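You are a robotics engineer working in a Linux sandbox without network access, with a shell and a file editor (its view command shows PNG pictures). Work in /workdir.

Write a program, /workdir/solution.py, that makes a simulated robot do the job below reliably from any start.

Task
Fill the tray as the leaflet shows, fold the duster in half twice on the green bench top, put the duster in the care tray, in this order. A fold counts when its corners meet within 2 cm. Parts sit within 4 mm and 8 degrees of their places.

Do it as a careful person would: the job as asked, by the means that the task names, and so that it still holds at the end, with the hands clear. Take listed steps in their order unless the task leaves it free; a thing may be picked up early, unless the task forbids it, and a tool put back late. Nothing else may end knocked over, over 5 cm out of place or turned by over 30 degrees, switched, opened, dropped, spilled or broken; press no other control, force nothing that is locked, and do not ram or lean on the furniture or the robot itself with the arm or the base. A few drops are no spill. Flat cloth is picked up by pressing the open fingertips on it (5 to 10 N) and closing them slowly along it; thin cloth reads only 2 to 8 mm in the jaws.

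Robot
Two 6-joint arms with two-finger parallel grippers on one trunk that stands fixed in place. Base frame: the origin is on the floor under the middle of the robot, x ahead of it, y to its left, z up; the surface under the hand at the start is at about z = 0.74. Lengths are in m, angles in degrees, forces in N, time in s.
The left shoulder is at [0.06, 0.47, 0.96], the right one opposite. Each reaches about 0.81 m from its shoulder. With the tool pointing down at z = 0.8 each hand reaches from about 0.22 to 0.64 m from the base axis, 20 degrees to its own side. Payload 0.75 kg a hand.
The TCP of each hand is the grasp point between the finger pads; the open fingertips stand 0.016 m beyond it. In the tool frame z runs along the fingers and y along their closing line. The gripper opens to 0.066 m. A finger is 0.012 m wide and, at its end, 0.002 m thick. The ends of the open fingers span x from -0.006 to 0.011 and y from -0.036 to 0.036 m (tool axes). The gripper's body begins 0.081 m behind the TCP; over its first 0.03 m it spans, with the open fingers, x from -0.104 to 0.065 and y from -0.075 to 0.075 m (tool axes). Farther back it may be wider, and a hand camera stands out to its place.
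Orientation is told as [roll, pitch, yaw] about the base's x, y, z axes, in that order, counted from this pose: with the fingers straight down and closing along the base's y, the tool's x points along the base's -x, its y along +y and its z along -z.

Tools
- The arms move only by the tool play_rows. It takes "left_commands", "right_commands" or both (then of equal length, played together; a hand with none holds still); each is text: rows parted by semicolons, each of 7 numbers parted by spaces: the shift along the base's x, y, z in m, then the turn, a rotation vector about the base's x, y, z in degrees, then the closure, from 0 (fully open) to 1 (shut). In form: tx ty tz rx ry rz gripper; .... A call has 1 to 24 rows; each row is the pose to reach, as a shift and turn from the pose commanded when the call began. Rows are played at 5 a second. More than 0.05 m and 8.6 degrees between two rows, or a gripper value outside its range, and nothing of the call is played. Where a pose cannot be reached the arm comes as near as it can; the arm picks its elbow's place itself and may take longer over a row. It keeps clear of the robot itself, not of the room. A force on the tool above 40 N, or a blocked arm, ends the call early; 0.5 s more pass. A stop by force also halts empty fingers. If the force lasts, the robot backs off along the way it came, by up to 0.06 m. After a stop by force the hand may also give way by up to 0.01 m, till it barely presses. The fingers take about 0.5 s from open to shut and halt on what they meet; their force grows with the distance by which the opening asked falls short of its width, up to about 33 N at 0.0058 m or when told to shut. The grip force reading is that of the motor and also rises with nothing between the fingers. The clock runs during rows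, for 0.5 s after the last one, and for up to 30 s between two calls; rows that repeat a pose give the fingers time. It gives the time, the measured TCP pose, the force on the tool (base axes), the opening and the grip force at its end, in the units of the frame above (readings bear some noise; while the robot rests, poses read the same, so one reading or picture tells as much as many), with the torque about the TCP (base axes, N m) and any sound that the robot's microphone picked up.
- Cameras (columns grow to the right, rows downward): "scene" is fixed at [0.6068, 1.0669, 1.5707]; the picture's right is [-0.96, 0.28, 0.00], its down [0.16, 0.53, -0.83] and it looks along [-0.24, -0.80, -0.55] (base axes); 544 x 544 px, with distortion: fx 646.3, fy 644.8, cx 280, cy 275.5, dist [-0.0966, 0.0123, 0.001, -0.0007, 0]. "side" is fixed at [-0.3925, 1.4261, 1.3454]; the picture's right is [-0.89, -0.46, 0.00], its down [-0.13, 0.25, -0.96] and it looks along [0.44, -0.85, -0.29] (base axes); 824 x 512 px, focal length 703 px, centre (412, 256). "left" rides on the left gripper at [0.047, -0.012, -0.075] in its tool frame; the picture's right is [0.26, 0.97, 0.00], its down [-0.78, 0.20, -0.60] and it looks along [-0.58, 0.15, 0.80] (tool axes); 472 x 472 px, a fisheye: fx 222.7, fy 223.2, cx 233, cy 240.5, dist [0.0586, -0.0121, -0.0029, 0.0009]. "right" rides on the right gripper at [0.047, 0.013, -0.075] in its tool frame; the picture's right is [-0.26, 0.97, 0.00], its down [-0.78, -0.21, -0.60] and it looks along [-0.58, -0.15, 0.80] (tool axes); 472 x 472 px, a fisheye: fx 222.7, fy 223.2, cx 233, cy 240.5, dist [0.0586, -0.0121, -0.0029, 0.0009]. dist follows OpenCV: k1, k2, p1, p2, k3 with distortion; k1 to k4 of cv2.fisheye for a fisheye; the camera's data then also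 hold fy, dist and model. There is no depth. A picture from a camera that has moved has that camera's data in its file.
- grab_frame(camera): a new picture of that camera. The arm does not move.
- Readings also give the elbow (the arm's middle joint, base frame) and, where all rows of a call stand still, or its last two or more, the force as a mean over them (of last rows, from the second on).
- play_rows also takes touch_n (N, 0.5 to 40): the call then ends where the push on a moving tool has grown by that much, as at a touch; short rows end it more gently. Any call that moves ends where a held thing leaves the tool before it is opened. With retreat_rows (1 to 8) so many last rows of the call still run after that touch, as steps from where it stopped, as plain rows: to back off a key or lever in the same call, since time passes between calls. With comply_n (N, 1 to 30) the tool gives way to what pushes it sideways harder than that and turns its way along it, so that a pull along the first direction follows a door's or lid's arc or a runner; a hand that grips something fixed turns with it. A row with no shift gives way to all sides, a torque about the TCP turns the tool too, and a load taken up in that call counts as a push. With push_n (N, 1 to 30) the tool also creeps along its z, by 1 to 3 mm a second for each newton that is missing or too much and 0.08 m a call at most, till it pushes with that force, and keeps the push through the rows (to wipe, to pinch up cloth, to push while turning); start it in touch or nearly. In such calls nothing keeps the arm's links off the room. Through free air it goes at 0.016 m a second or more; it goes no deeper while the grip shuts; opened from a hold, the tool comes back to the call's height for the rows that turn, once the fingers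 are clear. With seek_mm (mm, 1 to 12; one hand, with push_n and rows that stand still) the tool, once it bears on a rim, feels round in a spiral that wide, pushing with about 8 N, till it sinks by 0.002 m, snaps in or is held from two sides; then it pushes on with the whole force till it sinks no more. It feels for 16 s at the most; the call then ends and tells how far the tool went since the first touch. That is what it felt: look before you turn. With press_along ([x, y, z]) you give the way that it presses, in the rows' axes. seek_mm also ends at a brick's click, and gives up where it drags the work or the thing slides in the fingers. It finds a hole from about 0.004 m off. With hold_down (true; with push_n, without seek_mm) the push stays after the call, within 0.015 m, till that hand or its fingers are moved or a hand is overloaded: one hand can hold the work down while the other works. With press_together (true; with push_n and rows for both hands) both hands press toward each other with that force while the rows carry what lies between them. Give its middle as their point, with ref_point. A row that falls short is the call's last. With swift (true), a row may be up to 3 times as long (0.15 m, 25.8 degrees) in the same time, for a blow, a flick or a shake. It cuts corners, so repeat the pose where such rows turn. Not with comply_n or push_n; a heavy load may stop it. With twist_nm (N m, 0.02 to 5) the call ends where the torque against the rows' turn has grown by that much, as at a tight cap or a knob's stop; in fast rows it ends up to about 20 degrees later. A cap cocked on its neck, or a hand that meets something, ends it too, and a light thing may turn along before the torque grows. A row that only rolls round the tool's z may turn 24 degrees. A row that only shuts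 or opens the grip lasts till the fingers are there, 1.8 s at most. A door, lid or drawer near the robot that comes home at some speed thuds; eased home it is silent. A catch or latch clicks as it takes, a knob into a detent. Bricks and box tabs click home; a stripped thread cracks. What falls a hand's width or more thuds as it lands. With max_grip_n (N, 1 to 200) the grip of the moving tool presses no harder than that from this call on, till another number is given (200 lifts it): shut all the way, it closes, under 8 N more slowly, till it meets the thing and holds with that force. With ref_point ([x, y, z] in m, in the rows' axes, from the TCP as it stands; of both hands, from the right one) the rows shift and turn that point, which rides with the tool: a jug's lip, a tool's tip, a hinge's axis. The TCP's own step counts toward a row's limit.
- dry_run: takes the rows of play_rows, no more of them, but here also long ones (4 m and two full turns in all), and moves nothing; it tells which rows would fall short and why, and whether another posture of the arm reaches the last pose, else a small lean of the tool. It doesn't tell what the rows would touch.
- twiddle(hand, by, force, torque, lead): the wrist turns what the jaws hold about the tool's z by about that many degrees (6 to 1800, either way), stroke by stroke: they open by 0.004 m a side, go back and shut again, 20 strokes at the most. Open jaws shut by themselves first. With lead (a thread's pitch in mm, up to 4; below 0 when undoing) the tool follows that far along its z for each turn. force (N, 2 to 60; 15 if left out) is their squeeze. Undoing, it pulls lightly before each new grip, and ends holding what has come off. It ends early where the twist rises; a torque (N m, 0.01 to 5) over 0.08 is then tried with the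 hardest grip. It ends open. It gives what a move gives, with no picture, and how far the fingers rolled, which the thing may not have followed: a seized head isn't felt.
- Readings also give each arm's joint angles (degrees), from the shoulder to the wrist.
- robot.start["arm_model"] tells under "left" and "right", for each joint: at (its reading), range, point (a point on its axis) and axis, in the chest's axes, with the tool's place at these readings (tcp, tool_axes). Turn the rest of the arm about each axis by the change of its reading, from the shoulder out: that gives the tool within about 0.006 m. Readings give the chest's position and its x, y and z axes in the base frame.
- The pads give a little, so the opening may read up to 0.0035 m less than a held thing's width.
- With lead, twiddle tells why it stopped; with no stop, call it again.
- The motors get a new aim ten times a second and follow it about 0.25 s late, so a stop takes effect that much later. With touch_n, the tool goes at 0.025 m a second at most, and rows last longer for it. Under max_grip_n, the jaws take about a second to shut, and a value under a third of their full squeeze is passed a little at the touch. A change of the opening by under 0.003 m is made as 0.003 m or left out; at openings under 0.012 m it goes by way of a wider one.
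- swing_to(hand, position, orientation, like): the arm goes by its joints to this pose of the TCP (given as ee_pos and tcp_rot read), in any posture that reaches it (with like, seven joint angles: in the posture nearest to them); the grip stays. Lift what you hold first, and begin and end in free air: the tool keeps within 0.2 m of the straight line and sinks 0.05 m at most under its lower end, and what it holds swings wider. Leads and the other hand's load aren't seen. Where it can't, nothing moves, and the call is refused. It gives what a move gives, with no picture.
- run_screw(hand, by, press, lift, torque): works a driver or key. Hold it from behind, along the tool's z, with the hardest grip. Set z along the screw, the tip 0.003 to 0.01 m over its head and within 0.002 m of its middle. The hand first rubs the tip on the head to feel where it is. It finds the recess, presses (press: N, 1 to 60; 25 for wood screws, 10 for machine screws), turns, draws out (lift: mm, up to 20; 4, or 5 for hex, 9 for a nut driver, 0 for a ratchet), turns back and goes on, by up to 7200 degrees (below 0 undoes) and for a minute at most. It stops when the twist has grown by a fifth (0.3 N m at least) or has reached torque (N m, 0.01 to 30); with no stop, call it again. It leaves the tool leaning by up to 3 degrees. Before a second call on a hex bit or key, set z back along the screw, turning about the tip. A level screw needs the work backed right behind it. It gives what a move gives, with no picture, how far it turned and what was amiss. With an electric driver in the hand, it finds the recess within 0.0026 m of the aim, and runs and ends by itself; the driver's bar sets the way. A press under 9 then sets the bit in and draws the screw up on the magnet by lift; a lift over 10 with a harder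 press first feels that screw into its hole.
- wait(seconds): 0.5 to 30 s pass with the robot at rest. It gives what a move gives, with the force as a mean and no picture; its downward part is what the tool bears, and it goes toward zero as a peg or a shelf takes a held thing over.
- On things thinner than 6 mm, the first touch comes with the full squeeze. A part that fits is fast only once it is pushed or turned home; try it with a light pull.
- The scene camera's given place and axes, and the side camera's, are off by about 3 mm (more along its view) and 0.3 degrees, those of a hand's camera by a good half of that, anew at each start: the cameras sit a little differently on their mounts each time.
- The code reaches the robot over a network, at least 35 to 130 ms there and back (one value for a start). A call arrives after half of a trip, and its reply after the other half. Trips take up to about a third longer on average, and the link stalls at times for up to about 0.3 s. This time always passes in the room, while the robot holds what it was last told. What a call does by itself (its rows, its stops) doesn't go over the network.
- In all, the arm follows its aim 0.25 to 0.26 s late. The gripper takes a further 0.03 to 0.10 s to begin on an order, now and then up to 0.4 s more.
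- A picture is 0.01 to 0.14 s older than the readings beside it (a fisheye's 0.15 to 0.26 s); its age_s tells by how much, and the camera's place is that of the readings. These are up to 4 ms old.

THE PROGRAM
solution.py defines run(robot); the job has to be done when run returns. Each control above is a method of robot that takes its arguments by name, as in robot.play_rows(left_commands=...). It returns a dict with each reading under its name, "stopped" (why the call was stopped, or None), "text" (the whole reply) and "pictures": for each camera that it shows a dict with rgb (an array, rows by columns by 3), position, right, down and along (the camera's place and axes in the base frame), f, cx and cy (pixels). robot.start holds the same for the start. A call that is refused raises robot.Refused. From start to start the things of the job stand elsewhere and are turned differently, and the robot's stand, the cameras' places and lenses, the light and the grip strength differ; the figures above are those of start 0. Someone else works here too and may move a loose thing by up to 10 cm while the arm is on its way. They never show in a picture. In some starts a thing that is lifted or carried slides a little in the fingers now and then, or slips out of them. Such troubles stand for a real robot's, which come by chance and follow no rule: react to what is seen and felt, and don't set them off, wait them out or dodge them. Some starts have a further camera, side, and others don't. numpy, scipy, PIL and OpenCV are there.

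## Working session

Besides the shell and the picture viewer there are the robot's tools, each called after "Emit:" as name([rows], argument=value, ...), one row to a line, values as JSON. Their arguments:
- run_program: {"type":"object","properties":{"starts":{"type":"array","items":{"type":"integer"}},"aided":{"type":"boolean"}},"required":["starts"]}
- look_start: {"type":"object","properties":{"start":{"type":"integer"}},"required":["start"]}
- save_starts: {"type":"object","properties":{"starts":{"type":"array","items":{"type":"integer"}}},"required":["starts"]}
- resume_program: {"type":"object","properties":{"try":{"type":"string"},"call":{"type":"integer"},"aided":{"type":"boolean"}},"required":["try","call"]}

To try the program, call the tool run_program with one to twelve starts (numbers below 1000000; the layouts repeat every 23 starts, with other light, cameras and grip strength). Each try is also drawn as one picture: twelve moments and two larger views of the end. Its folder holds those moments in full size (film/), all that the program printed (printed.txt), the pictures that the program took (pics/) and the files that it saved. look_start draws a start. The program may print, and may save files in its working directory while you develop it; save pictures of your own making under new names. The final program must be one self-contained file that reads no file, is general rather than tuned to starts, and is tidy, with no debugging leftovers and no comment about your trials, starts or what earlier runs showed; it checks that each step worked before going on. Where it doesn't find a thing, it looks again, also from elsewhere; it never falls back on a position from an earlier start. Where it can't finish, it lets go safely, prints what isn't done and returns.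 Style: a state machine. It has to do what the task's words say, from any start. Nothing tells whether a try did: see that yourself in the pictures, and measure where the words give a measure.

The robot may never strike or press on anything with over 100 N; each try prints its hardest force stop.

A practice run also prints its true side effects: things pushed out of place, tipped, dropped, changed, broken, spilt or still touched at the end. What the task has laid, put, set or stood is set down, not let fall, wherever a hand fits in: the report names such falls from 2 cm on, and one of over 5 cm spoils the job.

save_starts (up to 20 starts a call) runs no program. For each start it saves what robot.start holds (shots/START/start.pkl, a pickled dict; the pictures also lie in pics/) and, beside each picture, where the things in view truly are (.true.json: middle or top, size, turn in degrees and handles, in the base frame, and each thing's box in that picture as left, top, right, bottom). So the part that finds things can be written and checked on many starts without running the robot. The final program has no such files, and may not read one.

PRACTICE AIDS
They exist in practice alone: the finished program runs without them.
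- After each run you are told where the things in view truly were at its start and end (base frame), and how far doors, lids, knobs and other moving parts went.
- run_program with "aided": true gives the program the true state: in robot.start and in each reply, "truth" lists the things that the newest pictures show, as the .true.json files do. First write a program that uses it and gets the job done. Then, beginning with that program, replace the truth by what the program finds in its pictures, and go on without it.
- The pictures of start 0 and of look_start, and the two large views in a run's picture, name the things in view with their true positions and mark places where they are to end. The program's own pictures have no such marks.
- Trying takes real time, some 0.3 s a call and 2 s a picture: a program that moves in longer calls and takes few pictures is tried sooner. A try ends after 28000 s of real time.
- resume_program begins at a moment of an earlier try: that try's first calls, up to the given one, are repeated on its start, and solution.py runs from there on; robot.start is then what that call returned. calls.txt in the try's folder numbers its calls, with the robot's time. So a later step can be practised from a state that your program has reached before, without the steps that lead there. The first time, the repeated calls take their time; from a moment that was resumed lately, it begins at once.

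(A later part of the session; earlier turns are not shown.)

```bash
cd /workdir; ls; ls dev src; wc -l src/*.py; cat solution.py; cat dev/e20.py; cat dev/cy.py
```

```text
dev
pics
runs
shots
solution.py
src
start0
dev:
__pycache__
a.png
all.py
b.png
base.py
build.sh
cl.py
cx.py
cy.py
data.py
e1.py
e10.py
e11.py
e12.py
e13.py
e14.py
e15.py
e16.py
e17.py
e18.py
e19.py
e2.py
e20.py
e3.py
e4.py
e5.py
e6.py
e7.py
e8.py
e9.py
ed.py
ev.py
exp_c1.py
exp_c2.py
exp_c3.py
exp_cal.py
exp_f1.py
exp_p1.py
first
fit0.pkl
fit0.py
fit1.py
fit2.py
harness.py
lg.sh
m0.png
m1.png
m2.png
m3.png
mock.py
montage.py
pins.py
pv.py
replay.py
rs.py
sh.py
show.py
sol.py
t1.py
t10.py
t11.py
t12.py
t13.py
t14.py
t15.py
t16.py
t17.py
t18.py
t19.py
t2.py
t20.py
t21.py
t22.py
t3.py
t4.py
t5.py
t6.py
t7.py
t8.py
t9.py
theta.pkl
tones.pkl
tones2.pkl
tops.py
trayviews.pkl
use.sh
zoom.py

src:
s1_core.py
s1b_shapes.py
s2_body.py
s3_site.py
s3b_outline.py
s4_parts.py
s4b_handling.py
s5_cloth.py
s9_main.py
  206 src/s1_core.py
  204 src/s1b_shapes.py
  454 src/s2_body.py
  133 src/s3_site.py
  113 src/s3b_outline.py
  291 src/s4_parts.py
  115 src/s4b_handling.py
  272 src/s5_cloth.py
   33 src/s9_main.py
 1821 total
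import sys
sys.path.insert(0,'/workdir/dev')
from e20 import run
from cy import *
from rs import resume
def run(robot):
    job=resume(robot,'014_start12'); spies(job); job.site.tray=Mark(TRAY,pose([0.428,-0.375,0.74])); job.site.atlas.marks.append(job.site.tray); job.site.atlas.doubt=np.pad(job.site.atlas.doubt,(0,3))
    job.site.look=lambda *a,**k:None
    job.folding.spot=at((0.45,0)); go(job,State.SPREAD,16)
"""the cloth pipeline with a log; parts cleared away with the truth"""
from cx import *
import pickle,os
def gaps(c): 
    if c is None: return '-'
    return ' '.join('%d%d:%.0f'%(i,j,dist(c[i],c[j])*1e3) for i in range(4) for j in range(i) if dist(c[i],c[j])<0.1)
def spies(job):
    def say(s,o,*a):
        dus('look')
        return 'area %.2f stray %.0f fit %.0f cuts %s front %.0f quad %s GAPS %s'%(o.area/SIDE**2,o.stray*1000,1000*o.misfit(SIDE/max(s.folds,1),SIDE/(2 if s.folds else 1)),np.array([o.gap(c) for c in o.corners])*1e3,s.front*1e3,(o.corners[:,:2]*1000).round().ravel(),gaps(corners()))
    spy(Folding,'look',say)
    def pin(s,r,hands,*a,**k):
        dus('pinched',job,'scene')
        if len(hands)==2 and job.folding.outline.area>0 and a[0]>0.06: [job.body.picture(x) for x in hands]
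        return ' '.join('%s %.1f %s'%(x.side,x.width*1000,fingertips(x)*1e3) for x in hands)
    spy(Handling,'pinch',pin)
    def st(s,r,*a):
        dus('hanging',job,'scene'); L,R=job.body.arms; return 'span %.0f pull %.1f %s %s'%(r*1e3,(R.force-L.force)[1],fingertips(L)*1e3,fingertips(R)*1e3)
    spy(Handling,'stretch',st)
    spy(Folding,'aim',lambda s,r:r and ' '.join('%s %.1f'%(apply(h,FINGERTIPS[:3,3])*1e3,heading(h[:3,1])-90) for h in r.values()))
    spy(Folding,'choose_tips',lambda s,r,o:'way %d '%s.plan[2]+' '.join('%s%.0f/%.0f'%(h[:2,3]*1e3,heading(h[:3,1])-90,180-tilt(h)) for h in s.plan[0].values()) if r is State.HANG else '%s %s'%(s.plan[0].side,s.plan[1][:2,3]*1e3))
    def conf(s,r): dus('end',job,'scene'); return 'GAPS '+gaps(corners())
    spy(Folding,'confirm',conf)
    l0=Handling.level
    def level(s,arms,push):
        if len(arms)==2 and all(a.width>0.06 for a in arms): [job.body.picture(a) for a in arms]; log('   touch',*[fingertips(a)*1e3 for a in arms])
        return l0(s,arms,push)
    Handling.level=level
def go(job,state,n=40,until=()):
    for _ in range(n):
        try: state=job.handlers[state]()
        except Setback as e: state=job.folding.recover()
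        if state is State.DONE or state in until: break
    log('END',state)
def clear(job):
    b=job.body; job.body.call('grab_frame',camera='scene')
    T=[t for t in ev.REC.start['truth']+ev.REC.truth if t['name'] in NAME]; P=[]
    for t in T:
        if all(dist(t['centre'],u['centre'])>0.01 for u in P): P.append(t)
    for k,t in enumerate(sorted(P,key=lambda t:-t['foot_top_z'][1])):
        p=at(t['centre'],NAME[t['name']].grip-0.018); arm=b.left if p[1]>-0.03 else b.right; b.park(b.other(arm)); s=np.sign(arm.shoulder[1])
        h=job.folding.leaning(arm,p,arm.azimuth(p))
        b.move({arm:[raised(arm.pose,0.14),(raised(h,0.13),FULL_OPEN),h]},step=0.049,rest=1); b.grip({arm:0})
        b.move({arm:[raised(h,0.15),tool([0.3+0.05*k,0.75*s,0.88]),tool([0.3+0.05*k,0.75*s,0.8])]},step=0.049); b.grip({arm:FULL_OPEN},rest=0)
    job.site.parts=[]
def save(job): pickle.dump({a.side:(a.errors,a.camera_shift) for a in job.body.arms},open('cal.pkl','wb')); pickle.dump(job.site.tray.frame,open('tray.pkl','wb'))
def run(robot):
    job=prepare(robot); job.handlers[State.SURVEY](); save(job); clear(job); spies(job); go(job,State.SPREAD,36)
```

```bash
cd /workdir; cat src/s5_cloth.py
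```

```text
class Folding:
    """Spreads the duster, folds it and puts it into the tray.

    For a fold the hands pinch the middles of two opposite sides and lift, so that the halves hang together."""

    # For each fold: how far inside its sides the hands pinch, and how far they lean to make room for each other.
    INSET, LEAN = (0.014, 0.012), (15, 30)

    def __init__(self, body, site):
        self.body, self.site, self.hands = body, site, Handling(body)
        self.left, self.right = body.arms
        self.outline = self.spot = self.front = None
        self.plan = None          # what the next state is to work on
        self.folds = 0
        self.crease = 0.0         # the heading that the last fold faces
        self.ironings = 0
        self.random = np.random.default_rng(0)

    @property
    def place(self):
        """The middle of the spot where the duster is spread."""
        tray = apply(self.site.tray.frame, np.array([[1, 1, 0], [-1, 1, 0]]) * np.r_[TRAY.HALF, 0])
        return at((self.front + 0.03 + SIDE / 2, max(0.0, tray[:, 1].max() + SIDE / 2 + 0.04)))

    def both(self):
        return zip(self.body.arms, (1, -1))

    @staticmethod
    def leaning(arm, pos, yaw, least=0):
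        """The fingertips at pos, leaning away from the shoulder as far as the reach asks."""
        poses = [over(pos, yaw, lean, arm.azimuth(pos)) for lean in range(least, 81, 2)]
        return next((hand for hand in poses if arm.stretch(hand) < arm.LONGEST - 0.005), poses[-1])

    @staticmethod
    def level(arm, pos, closing):
        """A pose with both fingertips on the bench at pos and the closing line near a heading; None if out of reach."""
        azimuth = arm.azimuth(pos)
        side = wrap(closing - 90 - azimuth, 180)
        for share in (1, 0.8, 0.6, 0.4, 0.2, 0):
            for lean in range(0, int(25 + 20 * (1 - share * abs(side) / 90)), 2):
                hand = over(pos, azimuth + share * side, lean)
                if arm.reaches(hand) and arm.reaches(shifted(hand, UP * 0.06)):
                    return hand
        return None

    def look(self):
        """Looks the duster over from above with both hands, till its whole outline and the bench's edge are known."""
        body, pictures, spot = self.body, [], self.spot
        if spot is None:
            seen = self.site.CELLS[self.site.yellow]
            spot = np.median(seen, axis=0) if len(seen) else (0.45, 0.1)
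        for attempt, yaw in enumerate((80, 50, 85, 20, 80)):
            middle = at((np.clip(spot[0], 0.32, 0.52), np.clip(spot[1], -0.3, 0.3)), 0.26)
            body.go({arm: [raised(arm.pose, 0.12), (self.leaning(arm, middle + [0, 0.12 * side, 0], -yaw * side, 16), FULL_OPEN)]
                     for arm, side in self.both()}, rest=2)
            pictures += [body.picture(arm) for arm in body.arms]
            self.outline = outline = Outline(pictures)
            self.front = self.front or outline.front()
            if not outline.found:
                spot = (0.42, 0.25 * (-1) ** attempt)
            elif len(outline.unseen):
                spot = (outline.middle + outline.unseen.mean(axis=0)) / 2
            elif self.front is None:
                spot = (0.32, 0.1)
            else:
                break
        if not outline.found or self.front is None:
            raise Setback("the duster was not found on the bench")
        self.spot = outline.middle
        return outline

    def spread(self):
        """Looks how the duster lies and chooses the next step to get it flat."""
        self.folds = 0
        outline = self.look()
        if outline.misfit(SIDE, SIDE) < 0.025 and outline.area > 0.85 * SIDE ** 2:
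            cuts = np.array([outline.gap(corner) for corner in outline.corners])
            if 0.007 < cuts.max() < 0.04 and self.ironings < 3:
                self.plan = outline.corners[cuts.argmax()]
                return State.IRON
            facing = np.array([heading(side) - 90 for side in np.roll(outline.corners, -1, axis=0) - outline.corners])
            if outline.stray < 0.012 and outline.misfit(SIDE, SIDE) < 0.014:
                return self.bring(wrap(-facing[0], 90), 15) or State.FOLD
            best = np.argmin(cuts + np.roll(cuts, -1) + 0.00003 * np.abs(wrap(facing)))
            if self.bring(wrap(-facing[best]), 30):
                return State.SLIDE
        return self.choose_tips(outline)

    def bring(self, turned, slack):
        """Plans a slide, if the duster has to be turned by more than the slack or lies off its place."""
        self.plan = np.clip(turned, -100, 100)
        return State.SLIDE if abs(turned) > slack or dist(self.outline.middle, self.place) > 0.05 else None

    def choose_tips(self, outline):
        """Plans to take two neighbouring corners if the outline shows such, else a single tip."""
        left, right = self.body.arms
        tips = [tip for tip in outline.tips() if tip.pos[0] > self.front + 0.005]
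        chance = {tip: (tip.odds + 0.05) * self.random.uniform(0.7, 1) for tip in tips}
        best, self.plan = 0.02, None
        for a, b in ((a, b) for a in tips for b in tips if a.pos[1] > b.pos[1] - 0.03 and outline.area > 0.3 * SIDE ** 2):
            score = chance[a] * chance[b] * np.interp(dist(a.pos, b.pos) / SIDE, [0.6, 0.9, 1.03, 1.08], [0.3, 1, 1, 0], 0)
            way = np.sign(np.cross(a.pos - b.pos, outline.middle - b.pos)[2])
            hands = {}
            for arm, tip, sign in ((left, a, way), (right, b, -way)):
                edge = tip.inward + 45 * sign
                hands[arm] = self.level(arm, tip.pos + 0.029 * along(edge) + 0.011 * along(edge - 90 * sign), edge)
            if all(hand is not None for hand in hands.values()) and score * (0.8 + 0.2 * way) > best:
                best, self.plan = score * (0.8 + 0.2 * way), (hands, {left: a.inward, right: b.inward}, way)
        if self.plan:
            return State.HANG
        singles = [(chance[tip] * (tilt(hand) - 80), arm, hand) for arm in self.body.arms for tip in tips
                   for hand in [self.level(arm, tip.pos + 0.026 * along(tip.inward), tip.inward)] if hand is not None]
        if not singles:
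            raise Setback("the duster is out of reach")
        self.plan = max(singles, key=lambda single: single[0])[1:]
        return State.DRAG

    def take(self, hands, opening):
        for arm in self.body.arms:
            if arm not in hands:
                self.body.park(arm)
        self.body.go({arm: [raised(arm.pose, 0.12), (shifted(hand, UP * 0.09), opening)] for arm, hand in hands.items()})
        self.hands.pinch(hands, opening)

    def drag(self):
        """Lets the duster hang from one tip and draws it out along the bench."""
        arm, hand = self.plan
        self.take({arm: hand}, 0.04)
        side, self.spot = np.sign(arm.shoulder[1]), self.place
        course = [(-0.13, 0.42), (-0.13, 0.42), (-0.13, 0.38), (-0.06, 0.23), (0.06, 0.09), (0.2, 0.02)]
        spots = [at(self.spot + [-0.03, side * y, 0], height) for y, height in course]
        self.hands.carry({arm: [self.leaning(arm, fingertips(arm) + UP * 0.2, heading(hand[:3, 1]) - 90)]
                          + [self.leaning(arm, spot, arm.azimuth(spot)) for spot in spots]}, step=0.03)
        self.hands.release([arm])
        return State.SPREAD

    def hang(self):
        """Lets the duster hang from two corners and lays it out with the same face up, away from the robot (way 1) or toward it."""
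        (hands, inward, way), arms = self.plan, self.body.arms
        self.take(hands, 0.04)
        self.spot, self.ironings = self.place, 0
        across = fingertips(self.left) - fingertips(self.right)
        start, span, turned = fingertips(self.right) + across / 2, dist(across[:2], 0), wrap(90 - heading(across))
        first = {arm: arm.azimuth(arm.pos) + wrap(heading(arm.pose[:3, 1]) - 90 - arm.azimuth(arm.pos)) for arm in arms}
        last = {arm: side * np.clip(side * (first[arm] + wrap(-side * (90 + 45 * way) - inward[arm])), -80, 15) for arm, side in self.both()}

        def paths(course):
            return {arm: [self.leaning(arm, middle + side * span / 2 * along(90 - turned * (1 - share)), first[arm] + share * (last[arm] - first[arm]))
                          for middle, share in course] for arm, side in self.both()}

        if way > 0:
            course = [(-0.03, 0.33), (-0.03, 0.215), (0.08, 0.195), (0.2, 0.09), (0.27, 0.03), (0.305, 0.008)]
        else:
            course = [(0.335, 0.33), (0.325, 0.29), (0.26, 0.215), (0.15, 0.1), (0.075, 0.03), (0.04, 0.008)]
        top, *spots = (at((self.front + x, self.spot[1]), height) for x, height in course)
        self.hands.carry(paths([(start + UP * 0.12, 0)] + [(at(start, 0.26) * (1 - s) + top * s, s) for s in (0.25, 0.5, 0.75, 1)]), step=0.03)
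        span = self.hands.stretch(SIDE - 0.075)
        lay = paths([(spot, 1) for spot in spots])
        for arm in arms:
            flat = self.level(arm, apply(lay[arm][-1], FINGERTIPS[:3, 3]), last[arm] + 90)
            if flat is not None and dist(offset(flat, lay[arm][-1])[3:], 0) < 45:
                lay[arm][-1] = flat
        self.hands.carry(lay, step=0.025)
        self.hands.level(arms, 6)
        self.hands.stroke(arms, FULL_OPEN, 6, {arm: np.array([0, 0.025 * side, 0]) for arm, side in self.both()})
        self.hands.lift(arms, 0.06)
        return State.SPREAD

    def iron(self):
        """Strokes a crumpled corner flat."""
        self.ironings += 1
        corner, middle = self.plan, self.outline.middle
        out = unit(corner - middle)
        arm = self.left if corner[1] > middle[1] else self.right
        anchor = self.body.other(arm)
        held = middle - 0.03 * out + [0, 0.07 * np.sign(anchor.shoulder[1]), 0]
        start, end = corner - 0.085 * out, corner + 0.012 * out
        hands = self.level(anchor, held, anchor.azimuth(held) + 90), self.level(arm, end, arm.azimuth(end) + 90)
        if any(hand is None for hand in hands):
            self.plan = 0.0
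            return State.SLIDE
        self.hands.iron(anchor, hands[0], arm, shifted(hands[1], start - end), end - start)
        return State.SPREAD

    def slide(self):
        """Turns the lying duster and takes it to its place."""
        middle = self.outline.middle
        arm = self.left if middle[1] > -0.03 else self.right
        self.body.park(self.body.other(arm))
        self.spot, self.crease = self.place + [0.01, 0, 0], self.crease + self.plan
        self.hands.slide(arm, middle, self.spot, self.plan)
        return State.REVIEW if self.folds else State.SPREAD

    def aim(self):
        """Has each hand look closely at its side of the duster, and gives the poses for the pinch."""
        body, inset, lean = self.body, self.INSET[self.folds], self.LEAN[self.folds]
        sides = {arm: self.outline.side(90 * side) for arm, side in self.both()}
        body.go({arm: [over((a + b) / 2 + UP * 0.13, heading(b - a) + 90, lean - 5)] for arm, (a, b) in sides.items()}, rest=2)
        close = {arm: Outline([body.picture(arm)]) for arm in body.arms}
        frames = {arm: close[arm].measure(*sides[arm]) if close[arm].found else None for arm in body.arms}
        if any(frame is None for frame in frames.values()):
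            return None
        if self.folds:
            breadth = apply(inverse(frames[self.left]), frames[self.right][:3, 3])[1]
            frames[self.right] = frames[self.left] @ pose([0, breadth, 0], turn(UP * 180))
        return {arm: over(apply(frame, [0, inset, 0]), heading(frame[:3, 1]), lean) for arm, frame in frames.items()}

    def fold(self):
        """Lifts the duster by its middle line and draws it up over the bench's edge, which lays both halves the same way."""
        arms, lean, hands = self.body.arms, self.LEAN[self.folds], self.aim()
        if hands is None:
            return State.REVIEW if self.folds else State.SPREAD
        self.hands.pinch(hands, FULL_OPEN)
        most = SIDE / 2 ** self.folds - 2 * self.INSET[self.folds] + 0.006
        span = dist(fingertips(self.left), fingertips(self.right))
        self.hands.carry({arm: [shifted(arm.pose, UP * 0.12)] for arm in arms})

        def paths(course):
            return {arm: [pose(at((self.front + x, self.place[1] + side * span / 2), height), turn([0, trail, 0])) @ over(np.zeros(3), -90 * side, lean)
                          for x, height, trail in course] for arm, side in self.both()}

        self.hands.carry(paths([(0.1, 0.16, 0), (-0.03, 0.16, 10)]), step=0.025)
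        span = self.hands.stretch(most)
        self.hands.carry(paths([(-0.03, 0.075, 15), (0.03, 0.07, 25), (0.09, 0.05, 35), (0.15, 0.02, 35), (0.18, 0.008, 35), (0.19, 0.003, 35)]), step=0.018)
        self.hands.release(arms, 0.022, np.array([1.3, 0, 0]))
        self.folds, self.crease, self.spot = self.folds + 1, 0.0, at((self.front + 0.14, self.place[1]))
        return State.REVIEW

    def review(self):
        """Looks whether the last fold is good, and what comes next."""
        outline = self.look()
        if outline.misfit(SIDE / self.folds, SIDE / 2) > 0.03:
            return State.SPREAD
        if self.folds == 2:
            return State.STOW
        start, end = outline.side(self.crease)
        self.crease = heading(end - start) - 90
        return self.bring(wrap(-90 - self.crease), 14) or State.FOLD

    def stow(self):
        """Takes the folded duster by its closed corner, which ties all layers, and draws it into the tray."""
        body, site, arm = self.body, self.site, self.right
        body.park(self.left)
        body.travel(arm, tool(apply(site.tray.frame, [0, 0, 0.22]), 0, 5))
        site.look(arm, hunt=True)
        corner = self.outline.side(self.crease)[0]
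        inward = unit(self.outline.middle - corner)
        yaw = heading(inward) - 90
        self.take({arm: over(corner + 0.028 * inward, yaw, 15)}, 0.05)
        course = [(-0.078, 0.205, 0.075), (-0.078, 0.145, 0.075), (-0.043, 0.075, 0.06), (-0.008, 0.005, 0.04), (0.017, -0.045, 0.02), (0.027, -0.06, 0.008)]
        self.hands.carry({arm: [over(fingertips(arm) + UP * 0.035, yaw, 15)] + [site.tray.frame @ over(spot, 35, 15) for spot in course]}, step=0.018)
        self.hands.release([arm], 0.03)
        return State.CONFIRM

    def confirm(self):
        self.body.travel(self.right, tool(apply(self.site.tray.frame, [0, 0, 0.2]), 0, 0))
        self.body.picture(self.right)
        return State.DONE

    def recover(self):
        """After a setback: lays down what the hands hold, clears them, and starts from a new look."""
        body = self.body
        holding = [arm for arm in body.arms if self.hands.holds(arm) and arm.aim_width == 0]
        if holding:
            middle = np.mean([fingertips(arm) for arm in holding], axis=0)
            body.move({arm: [raised(arm.pose, 0.1), shifted(arm.pose, self.place + UP * 0.1 - middle), shifted(arm.pose, self.place + UP * 0.03 - middle)]
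                       for arm in holding}, step=0.03)
        body.grip({arm: FULL_OPEN for arm in body.arms}, rest=2)
        body.move({arm: [raised(arm.pose, 0.15)] for arm in body.arms}, step=0.025)
        return State.REVIEW if self.folds else State.SPREAD
```

```bash
cd /workdir; cat src/s4b_handling.py src/s3b_outline.py src/s9_main.py
```

```text
# ---------------------------------------------------------------- hands on cloth

FINGERTIPS = pose([0.0035, 0, TIP])   # the point between the fingers' ends, in the tool's frame
DOWN = [0, 0, -1]


def fingertips(arm):
    return (arm.pose @ FINGERTIPS)[:3, 3]


def over(spot, yaw, lean=0.0, toward=None):
    """The TCP pose that has the fingertips at this spot."""
    return tool(spot, yaw, lean, toward) @ inverse(FINGERTIPS)


class Handling:
    """The ways in which the fingers work on cloth that lies on the bench."""

    PUSH = 10

    def __init__(self, body):
        self.body = body

    def press(self, hands, opening, push=PUSH):
        """Sets the fingertips on the cloth, both hands at once so that neither drags it from under the other."""
        body = self.body
        body.go({arm: [raised(arm.pose, 0.08), (shifted(hand, UP * 0.06), opening), shifted(hand, UP * 0.03)]
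                 for arm, hand in hands.items()}, rest=1)
        for arm, hand in hands.items():
            body.come_down(arm, shifted(hand, UP * 0.016), within=0.0012, tries=4)
        body.shift({arm: [UP * (hand[2, 3] - arm.pos[2]) * share for share in (0.3, 0.6, 0.8, 1)] for arm, hand in hands.items()})
        self.level(hands, push)

    def level(self, arms, push):
        """Rolls each pressing hand till the torque shows that its two fingers share the load."""
        def roll(arm):
            return np.degrees(np.arcsin(arm.pose[2, 1]))

        axes = {arm: unit(np.cross(arm.pose[:3, 1], UP)) for arm in arms}
        steps = {arm: np.clip(-roll(arm), -8, 8) for arm in arms}
        for _ in range(8):
            self.body.shift({arm: [np.r_[0, 0, 0, axes[arm] * steps[arm]]] * 3 for arm in arms}, push_n=push, press_along=DOWN)
            pressing = {arm: arm.force[2] > push - 3 for arm in arms}
            for arm in arms:
                uneven = -(arm.torque @ axes[arm]) / (max(arm.force[2], 3) * (arm.width / 2 + 0.003))
                side = np.sign(uneven) * (abs(uneven) > 0.4 and pressing[arm] and arm.width > 0.025)
                steps[arm] = -side * np.clip(side * roll(arm), 0.3, 8)
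            if all(pressing.values()) and not any(steps.values()):
                break

    def stroke(self, arms, opening, push, drift=None):
        """Takes the fingers slowly to an opening while they press; each hand may drift by some step meanwhile."""
        for _ in range(3):
            count = int(max(abs(opening - arm.width) for arm in arms) / 0.008) + 1
            rows = {arm: [(shifted(arm.reading, share * (drift[arm] if drift else 0)), arm.width + share * (opening - arm.width))
                          for share in np.r_[np.arange(1, count + 1) / count, 1]] for arm in arms}
            if not self.body.play(rows, push_n=push, press_along=DOWN):
                break
            drift = None

    def pinch(self, hands, opening, push=PUSH):
        self.press(hands, opening, push)
        self.stroke(hands, 0, push)
        self.lift(hands, 0.03)

    def lift(self, arms, height):
        self.body.shift({arm: [UP * h for h in np.linspace(0, height, int(height / 0.02) + 2)[1:]] for arm in arms})

    @staticmethod
    def holds(arm):
        return 0.0005 < arm.width < 0.025

    def carry(self, paths, **options):
        self.body.go(paths, **{"step": 0.02, "rest": 1, **options})
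        if not all(self.holds(arm) for arm in paths):
            raise Setback("the duster slipped out of the fingers")

    def stretch(self, most):
        """Draws the hands apart till the cloth between them is taut; gives the span then."""
        left, right = self.body.arms
        for _ in range(12):
            across = fingertips(left) - fingertips(right)
            if dist(across, 0) > most or (right.force - left.force) @ unit(across) > 10:
                break
            step = unit(across) * np.clip((most - dist(across, 0)) / 4, 0.004, 0.02)
            self.body.shift({left: [step / 2, step], right: [-step / 2, -step]})
        return dist(fingertips(left), fingertips(right))

    def release(self, arms, opening=0.04, away=np.zeros(3)):
        """Opens the fingers and takes them up; on the way they may tip the ridge over that they held."""
        self.body.grip({arm: opening for arm in arms}, rest=2)
        self.body.shift({arm: [UP * h + away * min(h, 0.03) for h in (0.008, 0.016, 0.028, 0.05, 0.08)] for arm in arms})

    def iron(self, anchor, held, arm, start, way):
        """One hand holds the cloth down while the other's shut fingers stroke along it."""
        self.press({anchor: held}, FULL_OPEN)
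        self.body.shift({anchor: [np.zeros(3)] * 4}, push_n=16, press_along=DOWN, hold_down=True)
        self.press({arm: start}, 0.004, 5)
        self.body.move({arm: [shifted(arm.pose, way)]}, step=0.01, rest=1, push_n=5, press_along=DOWN)
        self.lift(self.body.arms, 0.06)

    def slide(self, arm, middle, target, turned):
        """Shifts and turns lying cloth under the open fingertips."""
        self.press({arm: over(middle, arm.azimuth(middle) - turned / 2, 24)}, FULL_OPEN)
        goal = nudged(arm.pose, np.r_[(target - fingertips(arm))[:2], 0, 0, 0, turned])
        for _ in range(6):
            miss = offset(arm.pose, goal) * [1, 1, 0, 0, 0, 1]
            if dist(miss[:2], 0) < 0.012 and abs(miss[5]) < 5:
                break
            share = 1 / max(1, abs(miss[5]) / 45, dist(miss[:2], 0) / 0.12)
            self.body.move({arm: [nudged(arm.pose, miss * share * s) for s in (0.33, 0.67, 1)]}, step=0.012, swing=5, push_n=self.PUSH, press_along=DOWN)
            self.level([arm], self.PUSH)
        self.lift([arm], 0.06)


# ---------------------------------------------------------------- the duster as it lies

SIDE = 0.288                      # the duster's side


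class Tip:
    """A point of the outline that may be one of the duster's corners."""

    def __init__(self, ring, index):
        around = np.roll(ring, -index, axis=0)
        self.pos = at(around[0])
        self.angles = [wrap(heading(around[-n] - around[0]) - heading(around[n] - around[0]) - 180) + 180 for n in (6, 12, 25)]
        self.inward = heading(unit(around[15] - around[0]) + unit(around[-15] - around[0]))
        self.bent = sum(from_line(side, side[0], side[-1]).max() for side in (around[3:30], around[-30:-3]))
        near, middle, _ = self.angles
        self.odds = np.exp(-(max(near - 105, 0) / 25) ** 2 - (max(middle - 97, 0) / 20) ** 2) / (1 + (self.bent / 0.012) ** 2)


class Outline:
    """The duster's outline, put together from pictures. Its ring runs anticlockwise."""

    STEP, FIRST = 0.002, np.array([0.14, -0.7])
    GRID = np.stack(np.meshgrid(np.arange(0.14, 0.82, STEP), np.arange(-0.7, 0.66, STEP), [BENCH_Z + 0.002]), axis=-1)[:, :, 0]

    def __init__(self, pictures, floor=0.0):
        sums, weights = np.zeros(self.GRID.shape), np.full(self.GRID.shape[:2], 1e-9)
        for picture in pictures:
            pixels = picture.pixels(self.GRID + UP * floor)
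            weight = sample(picture.open, pixels) * (0.3 / np.linalg.norm(self.GRID - picture.pos, axis=2)) ** 6
            likes = np.dstack([picture.like(COLOUR[name]) for name in ("cloth", "bench", "wood")])
            sums, weights = sums + weight[..., None] * sample(likes, pixels), weights + weight
        cloth, bench, wood = np.moveaxis(sums, 2, 0) / weights
        votes = cloth - np.maximum(np.maximum(bench, wood), 0.25)
        self.known = weights > 0.01
        self.bare = self.known & (bench > 0.4)
        mask = np.uint8((votes > 0) & self.known)
        contours, _ = cv2.findContours(cv2.morphologyEx(mask, cv2.MORPH_CLOSE, np.ones((3, 3))), cv2.RETR_EXTERNAL, cv2.CHAIN_APPROX_NONE)
        contour = max(contours, key=cv2.contourArea, default=np.zeros((1, 1, 2), np.int32))
        self.area = cv2.contourArea(contour) * self.STEP ** 2
        self.found = self.area > 0.006
        if self.found:
            self.mask = cv2.drawContours(0 * mask, [contour], 0, 1, -1)
            self.middle = at(self.GRID[self.mask > 0].mean(axis=0))
            self.unseen = self.GRID[(cv2.dilate(self.mask, np.ones((5, 5))) > 0) & ~self.known]
            self.ring = self.trace(contour[:, 0] if cv2.contourArea(contour, True) > 0 else contour[::-1, 0], votes)
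            self.corners, self.stray = self.quad()

    def trace(self, cells, votes):
        """Evenly spaced points along the line where the votes change sign."""
        votes = cv2.GaussianBlur(votes.astype(np.float32), (0, 0), 0.7)
        field, points = np.dstack([votes, *np.gradient(votes)[::-1]]), cells.astype(float)
        for _ in range(2):
            vote, slope = np.split(sample(field, points), [1], axis=1)
            points -= np.clip(vote * slope / ((slope ** 2).sum(axis=1, keepdims=True) + 0.01), -0.6, 0.6)
        points = sum(np.roll(points, n, axis=0) for n in (-1, 0, 0, 1)) / 4 * self.STEP + self.FIRST
        run = np.cumsum(np.linalg.norm(points - np.roll(points, 1, axis=0), axis=1))
        return np.stack([np.interp(np.arange(0, run[-1], self.STEP), run, c, period=run[-1]) for c in points.T], axis=1)

    def front(self):
        """The x of the bench's front edge, if the pictures show it."""
        first = self.bare.argmax(axis=1)
        shown = (first > 5) & self.known[np.arange(len(first)), first - 5] & (np.abs(self.GRID[:, 0, 1] - 0.1) < 0.3)
        return float(np.median(self.GRID[0, first[shown], 0])) if shown.sum() > 40 else None

    def tips(self):
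        ahead, behind = (np.roll(self.ring, n, axis=0) - self.ring for n in (-8, 8))
        sharp = (unit(ahead) * unit(behind)).sum(axis=1) - 2 * (ahead[:, 0] * behind[:, 1] < ahead[:, 1] * behind[:, 0])
        peak = sharp >= np.max([np.roll(sharp, n) for n in range(-10, 11)], axis=0)
        return [Tip(self.ring, i) for i in np.flatnonzero(peak & (sharp > -0.87))]

    def quad(self):
        """Four corners that span the outline, anticlockwise, and how far the outline strays from their sides."""
        corners = cv2.boxPoints(cv2.minAreaRect(self.ring.astype(np.float32))).astype(float)
        corners = corners[np.argsort([heading(c - self.middle[:2]) for c in corners])]
        for _ in range(3):
            away = np.array([from_line(self.ring, a, b) for a, b in zip(corners, np.roll(corners, -1, axis=0))])
            lines = []
            for i in range(4):
                own = self.ring[away.argmin(axis=0) == i]
                if len(own) < 10:
                    return np.array([at(c) for c in corners]), 1.0
                dx, dy, x, y = cv2.fitLine(own.astype(np.float32), cv2.DIST_L1, 0, 1e-4, 1e-3)[:, 0]
                lines.append(np.cross([x, y, 1], [x + dx, y + dy, 1]))
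            meets = np.cross(np.roll(lines, 1, axis=0), lines)
            corners = meets[:, :2] / (meets[:, 2:] + 1e-12)
        return np.array([at(c) for c in corners]), float(away.min(axis=0).max())

    def side(self, facing):
        """The ends of the side that faces nearest to a heading."""
        ends = zip(self.corners, np.roll(self.corners, -1, axis=0))
        return min(ends, key=lambda side: abs(wrap(heading(side[1] - side[0]) - 90 - facing)))

    def misfit(self, length, breadth):
        """How far the four sides and the diagonals are from those of a rectangle."""
        sides = np.linalg.norm(self.corners - np.roll(self.corners, 1, axis=0), axis=1)
        skew = abs(dist(*self.corners[::2]) - dist(*self.corners[1::2])) / 2
        return max(skew, min(np.abs(np.roll(sides, n) - [length, breadth] * 2).max() for n in (0, 1)))

    def gap(self, point):
        return float(np.linalg.norm(self.ring - point[:2], axis=1).min())

    def measure(self, start, end):
        """A side that should run from start to end: the frame at its true middle, with x along it and y inward."""
        half, frame = dist(start, end) / 2, pose((start + end) / 2, turn(UP * heading(end - start)))
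        x, y = ((self.ring - frame[:2, 3]) @ frame[:2, :2]).T
        ends = [x[(np.abs(x - sign * half) < 0.022) & (np.abs(y - 0.027) < 0.015)] for sign in (-1, 1)]
        flanks = [y[(np.abs(x - place) < 0.018) & (np.abs(y) < 0.022)] for place in (0.028 - half, 0, half - 0.028)]
        if min(map(len, ends + flanks)) < 8:
            return None
        first, middle, last = map(np.median, flanks)
        return frame @ pose([sum(map(np.median, ends)) / 2, middle, 0], turn(UP * heading([2 * half - 0.056, last - first])))


# ---------------------------------------------------------------- the state machine

class Job:
    SETBACKS = 5

    def __init__(self, robot):
        self.body = Body(robot)
        self.site = Site(self.body)
        self.filling = filling = Filling(self.body, self.site)
        self.folding = folding = Folding(self.body, self.site)
        self.handlers = {State.SURVEY: filling.survey, State.CHOOSE: filling.choose, State.SEARCH: filling.search,
                         State.PICK: filling.pick, State.RELAY: filling.relay, State.INSERT: filling.insert,
                         State.CHECK: filling.check, State.SPREAD: folding.spread, State.DRAG: folding.drag,
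                         State.HANG: folding.hang, State.IRON: folding.iron, State.SLIDE: folding.slide,
                         State.FOLD: folding.fold, State.REVIEW: folding.review, State.STOW: folding.stow,
                         State.CONFIRM: folding.confirm}

    def run(self):
        state, setbacks, steps = State.SURVEY, 0, 0
        while state is not State.DONE and setbacks < self.SETBACKS and steps < 60:
            steps += 1
            try:
                state = self.handlers[state]()
            except Setback as setback:
                setbacks += 1
                print(f"{state.name.lower()}: {str(setback)[:90]}")
                state = self.handlers[state].__self__.recover()


def run(robot):
    Job(robot).run()
```

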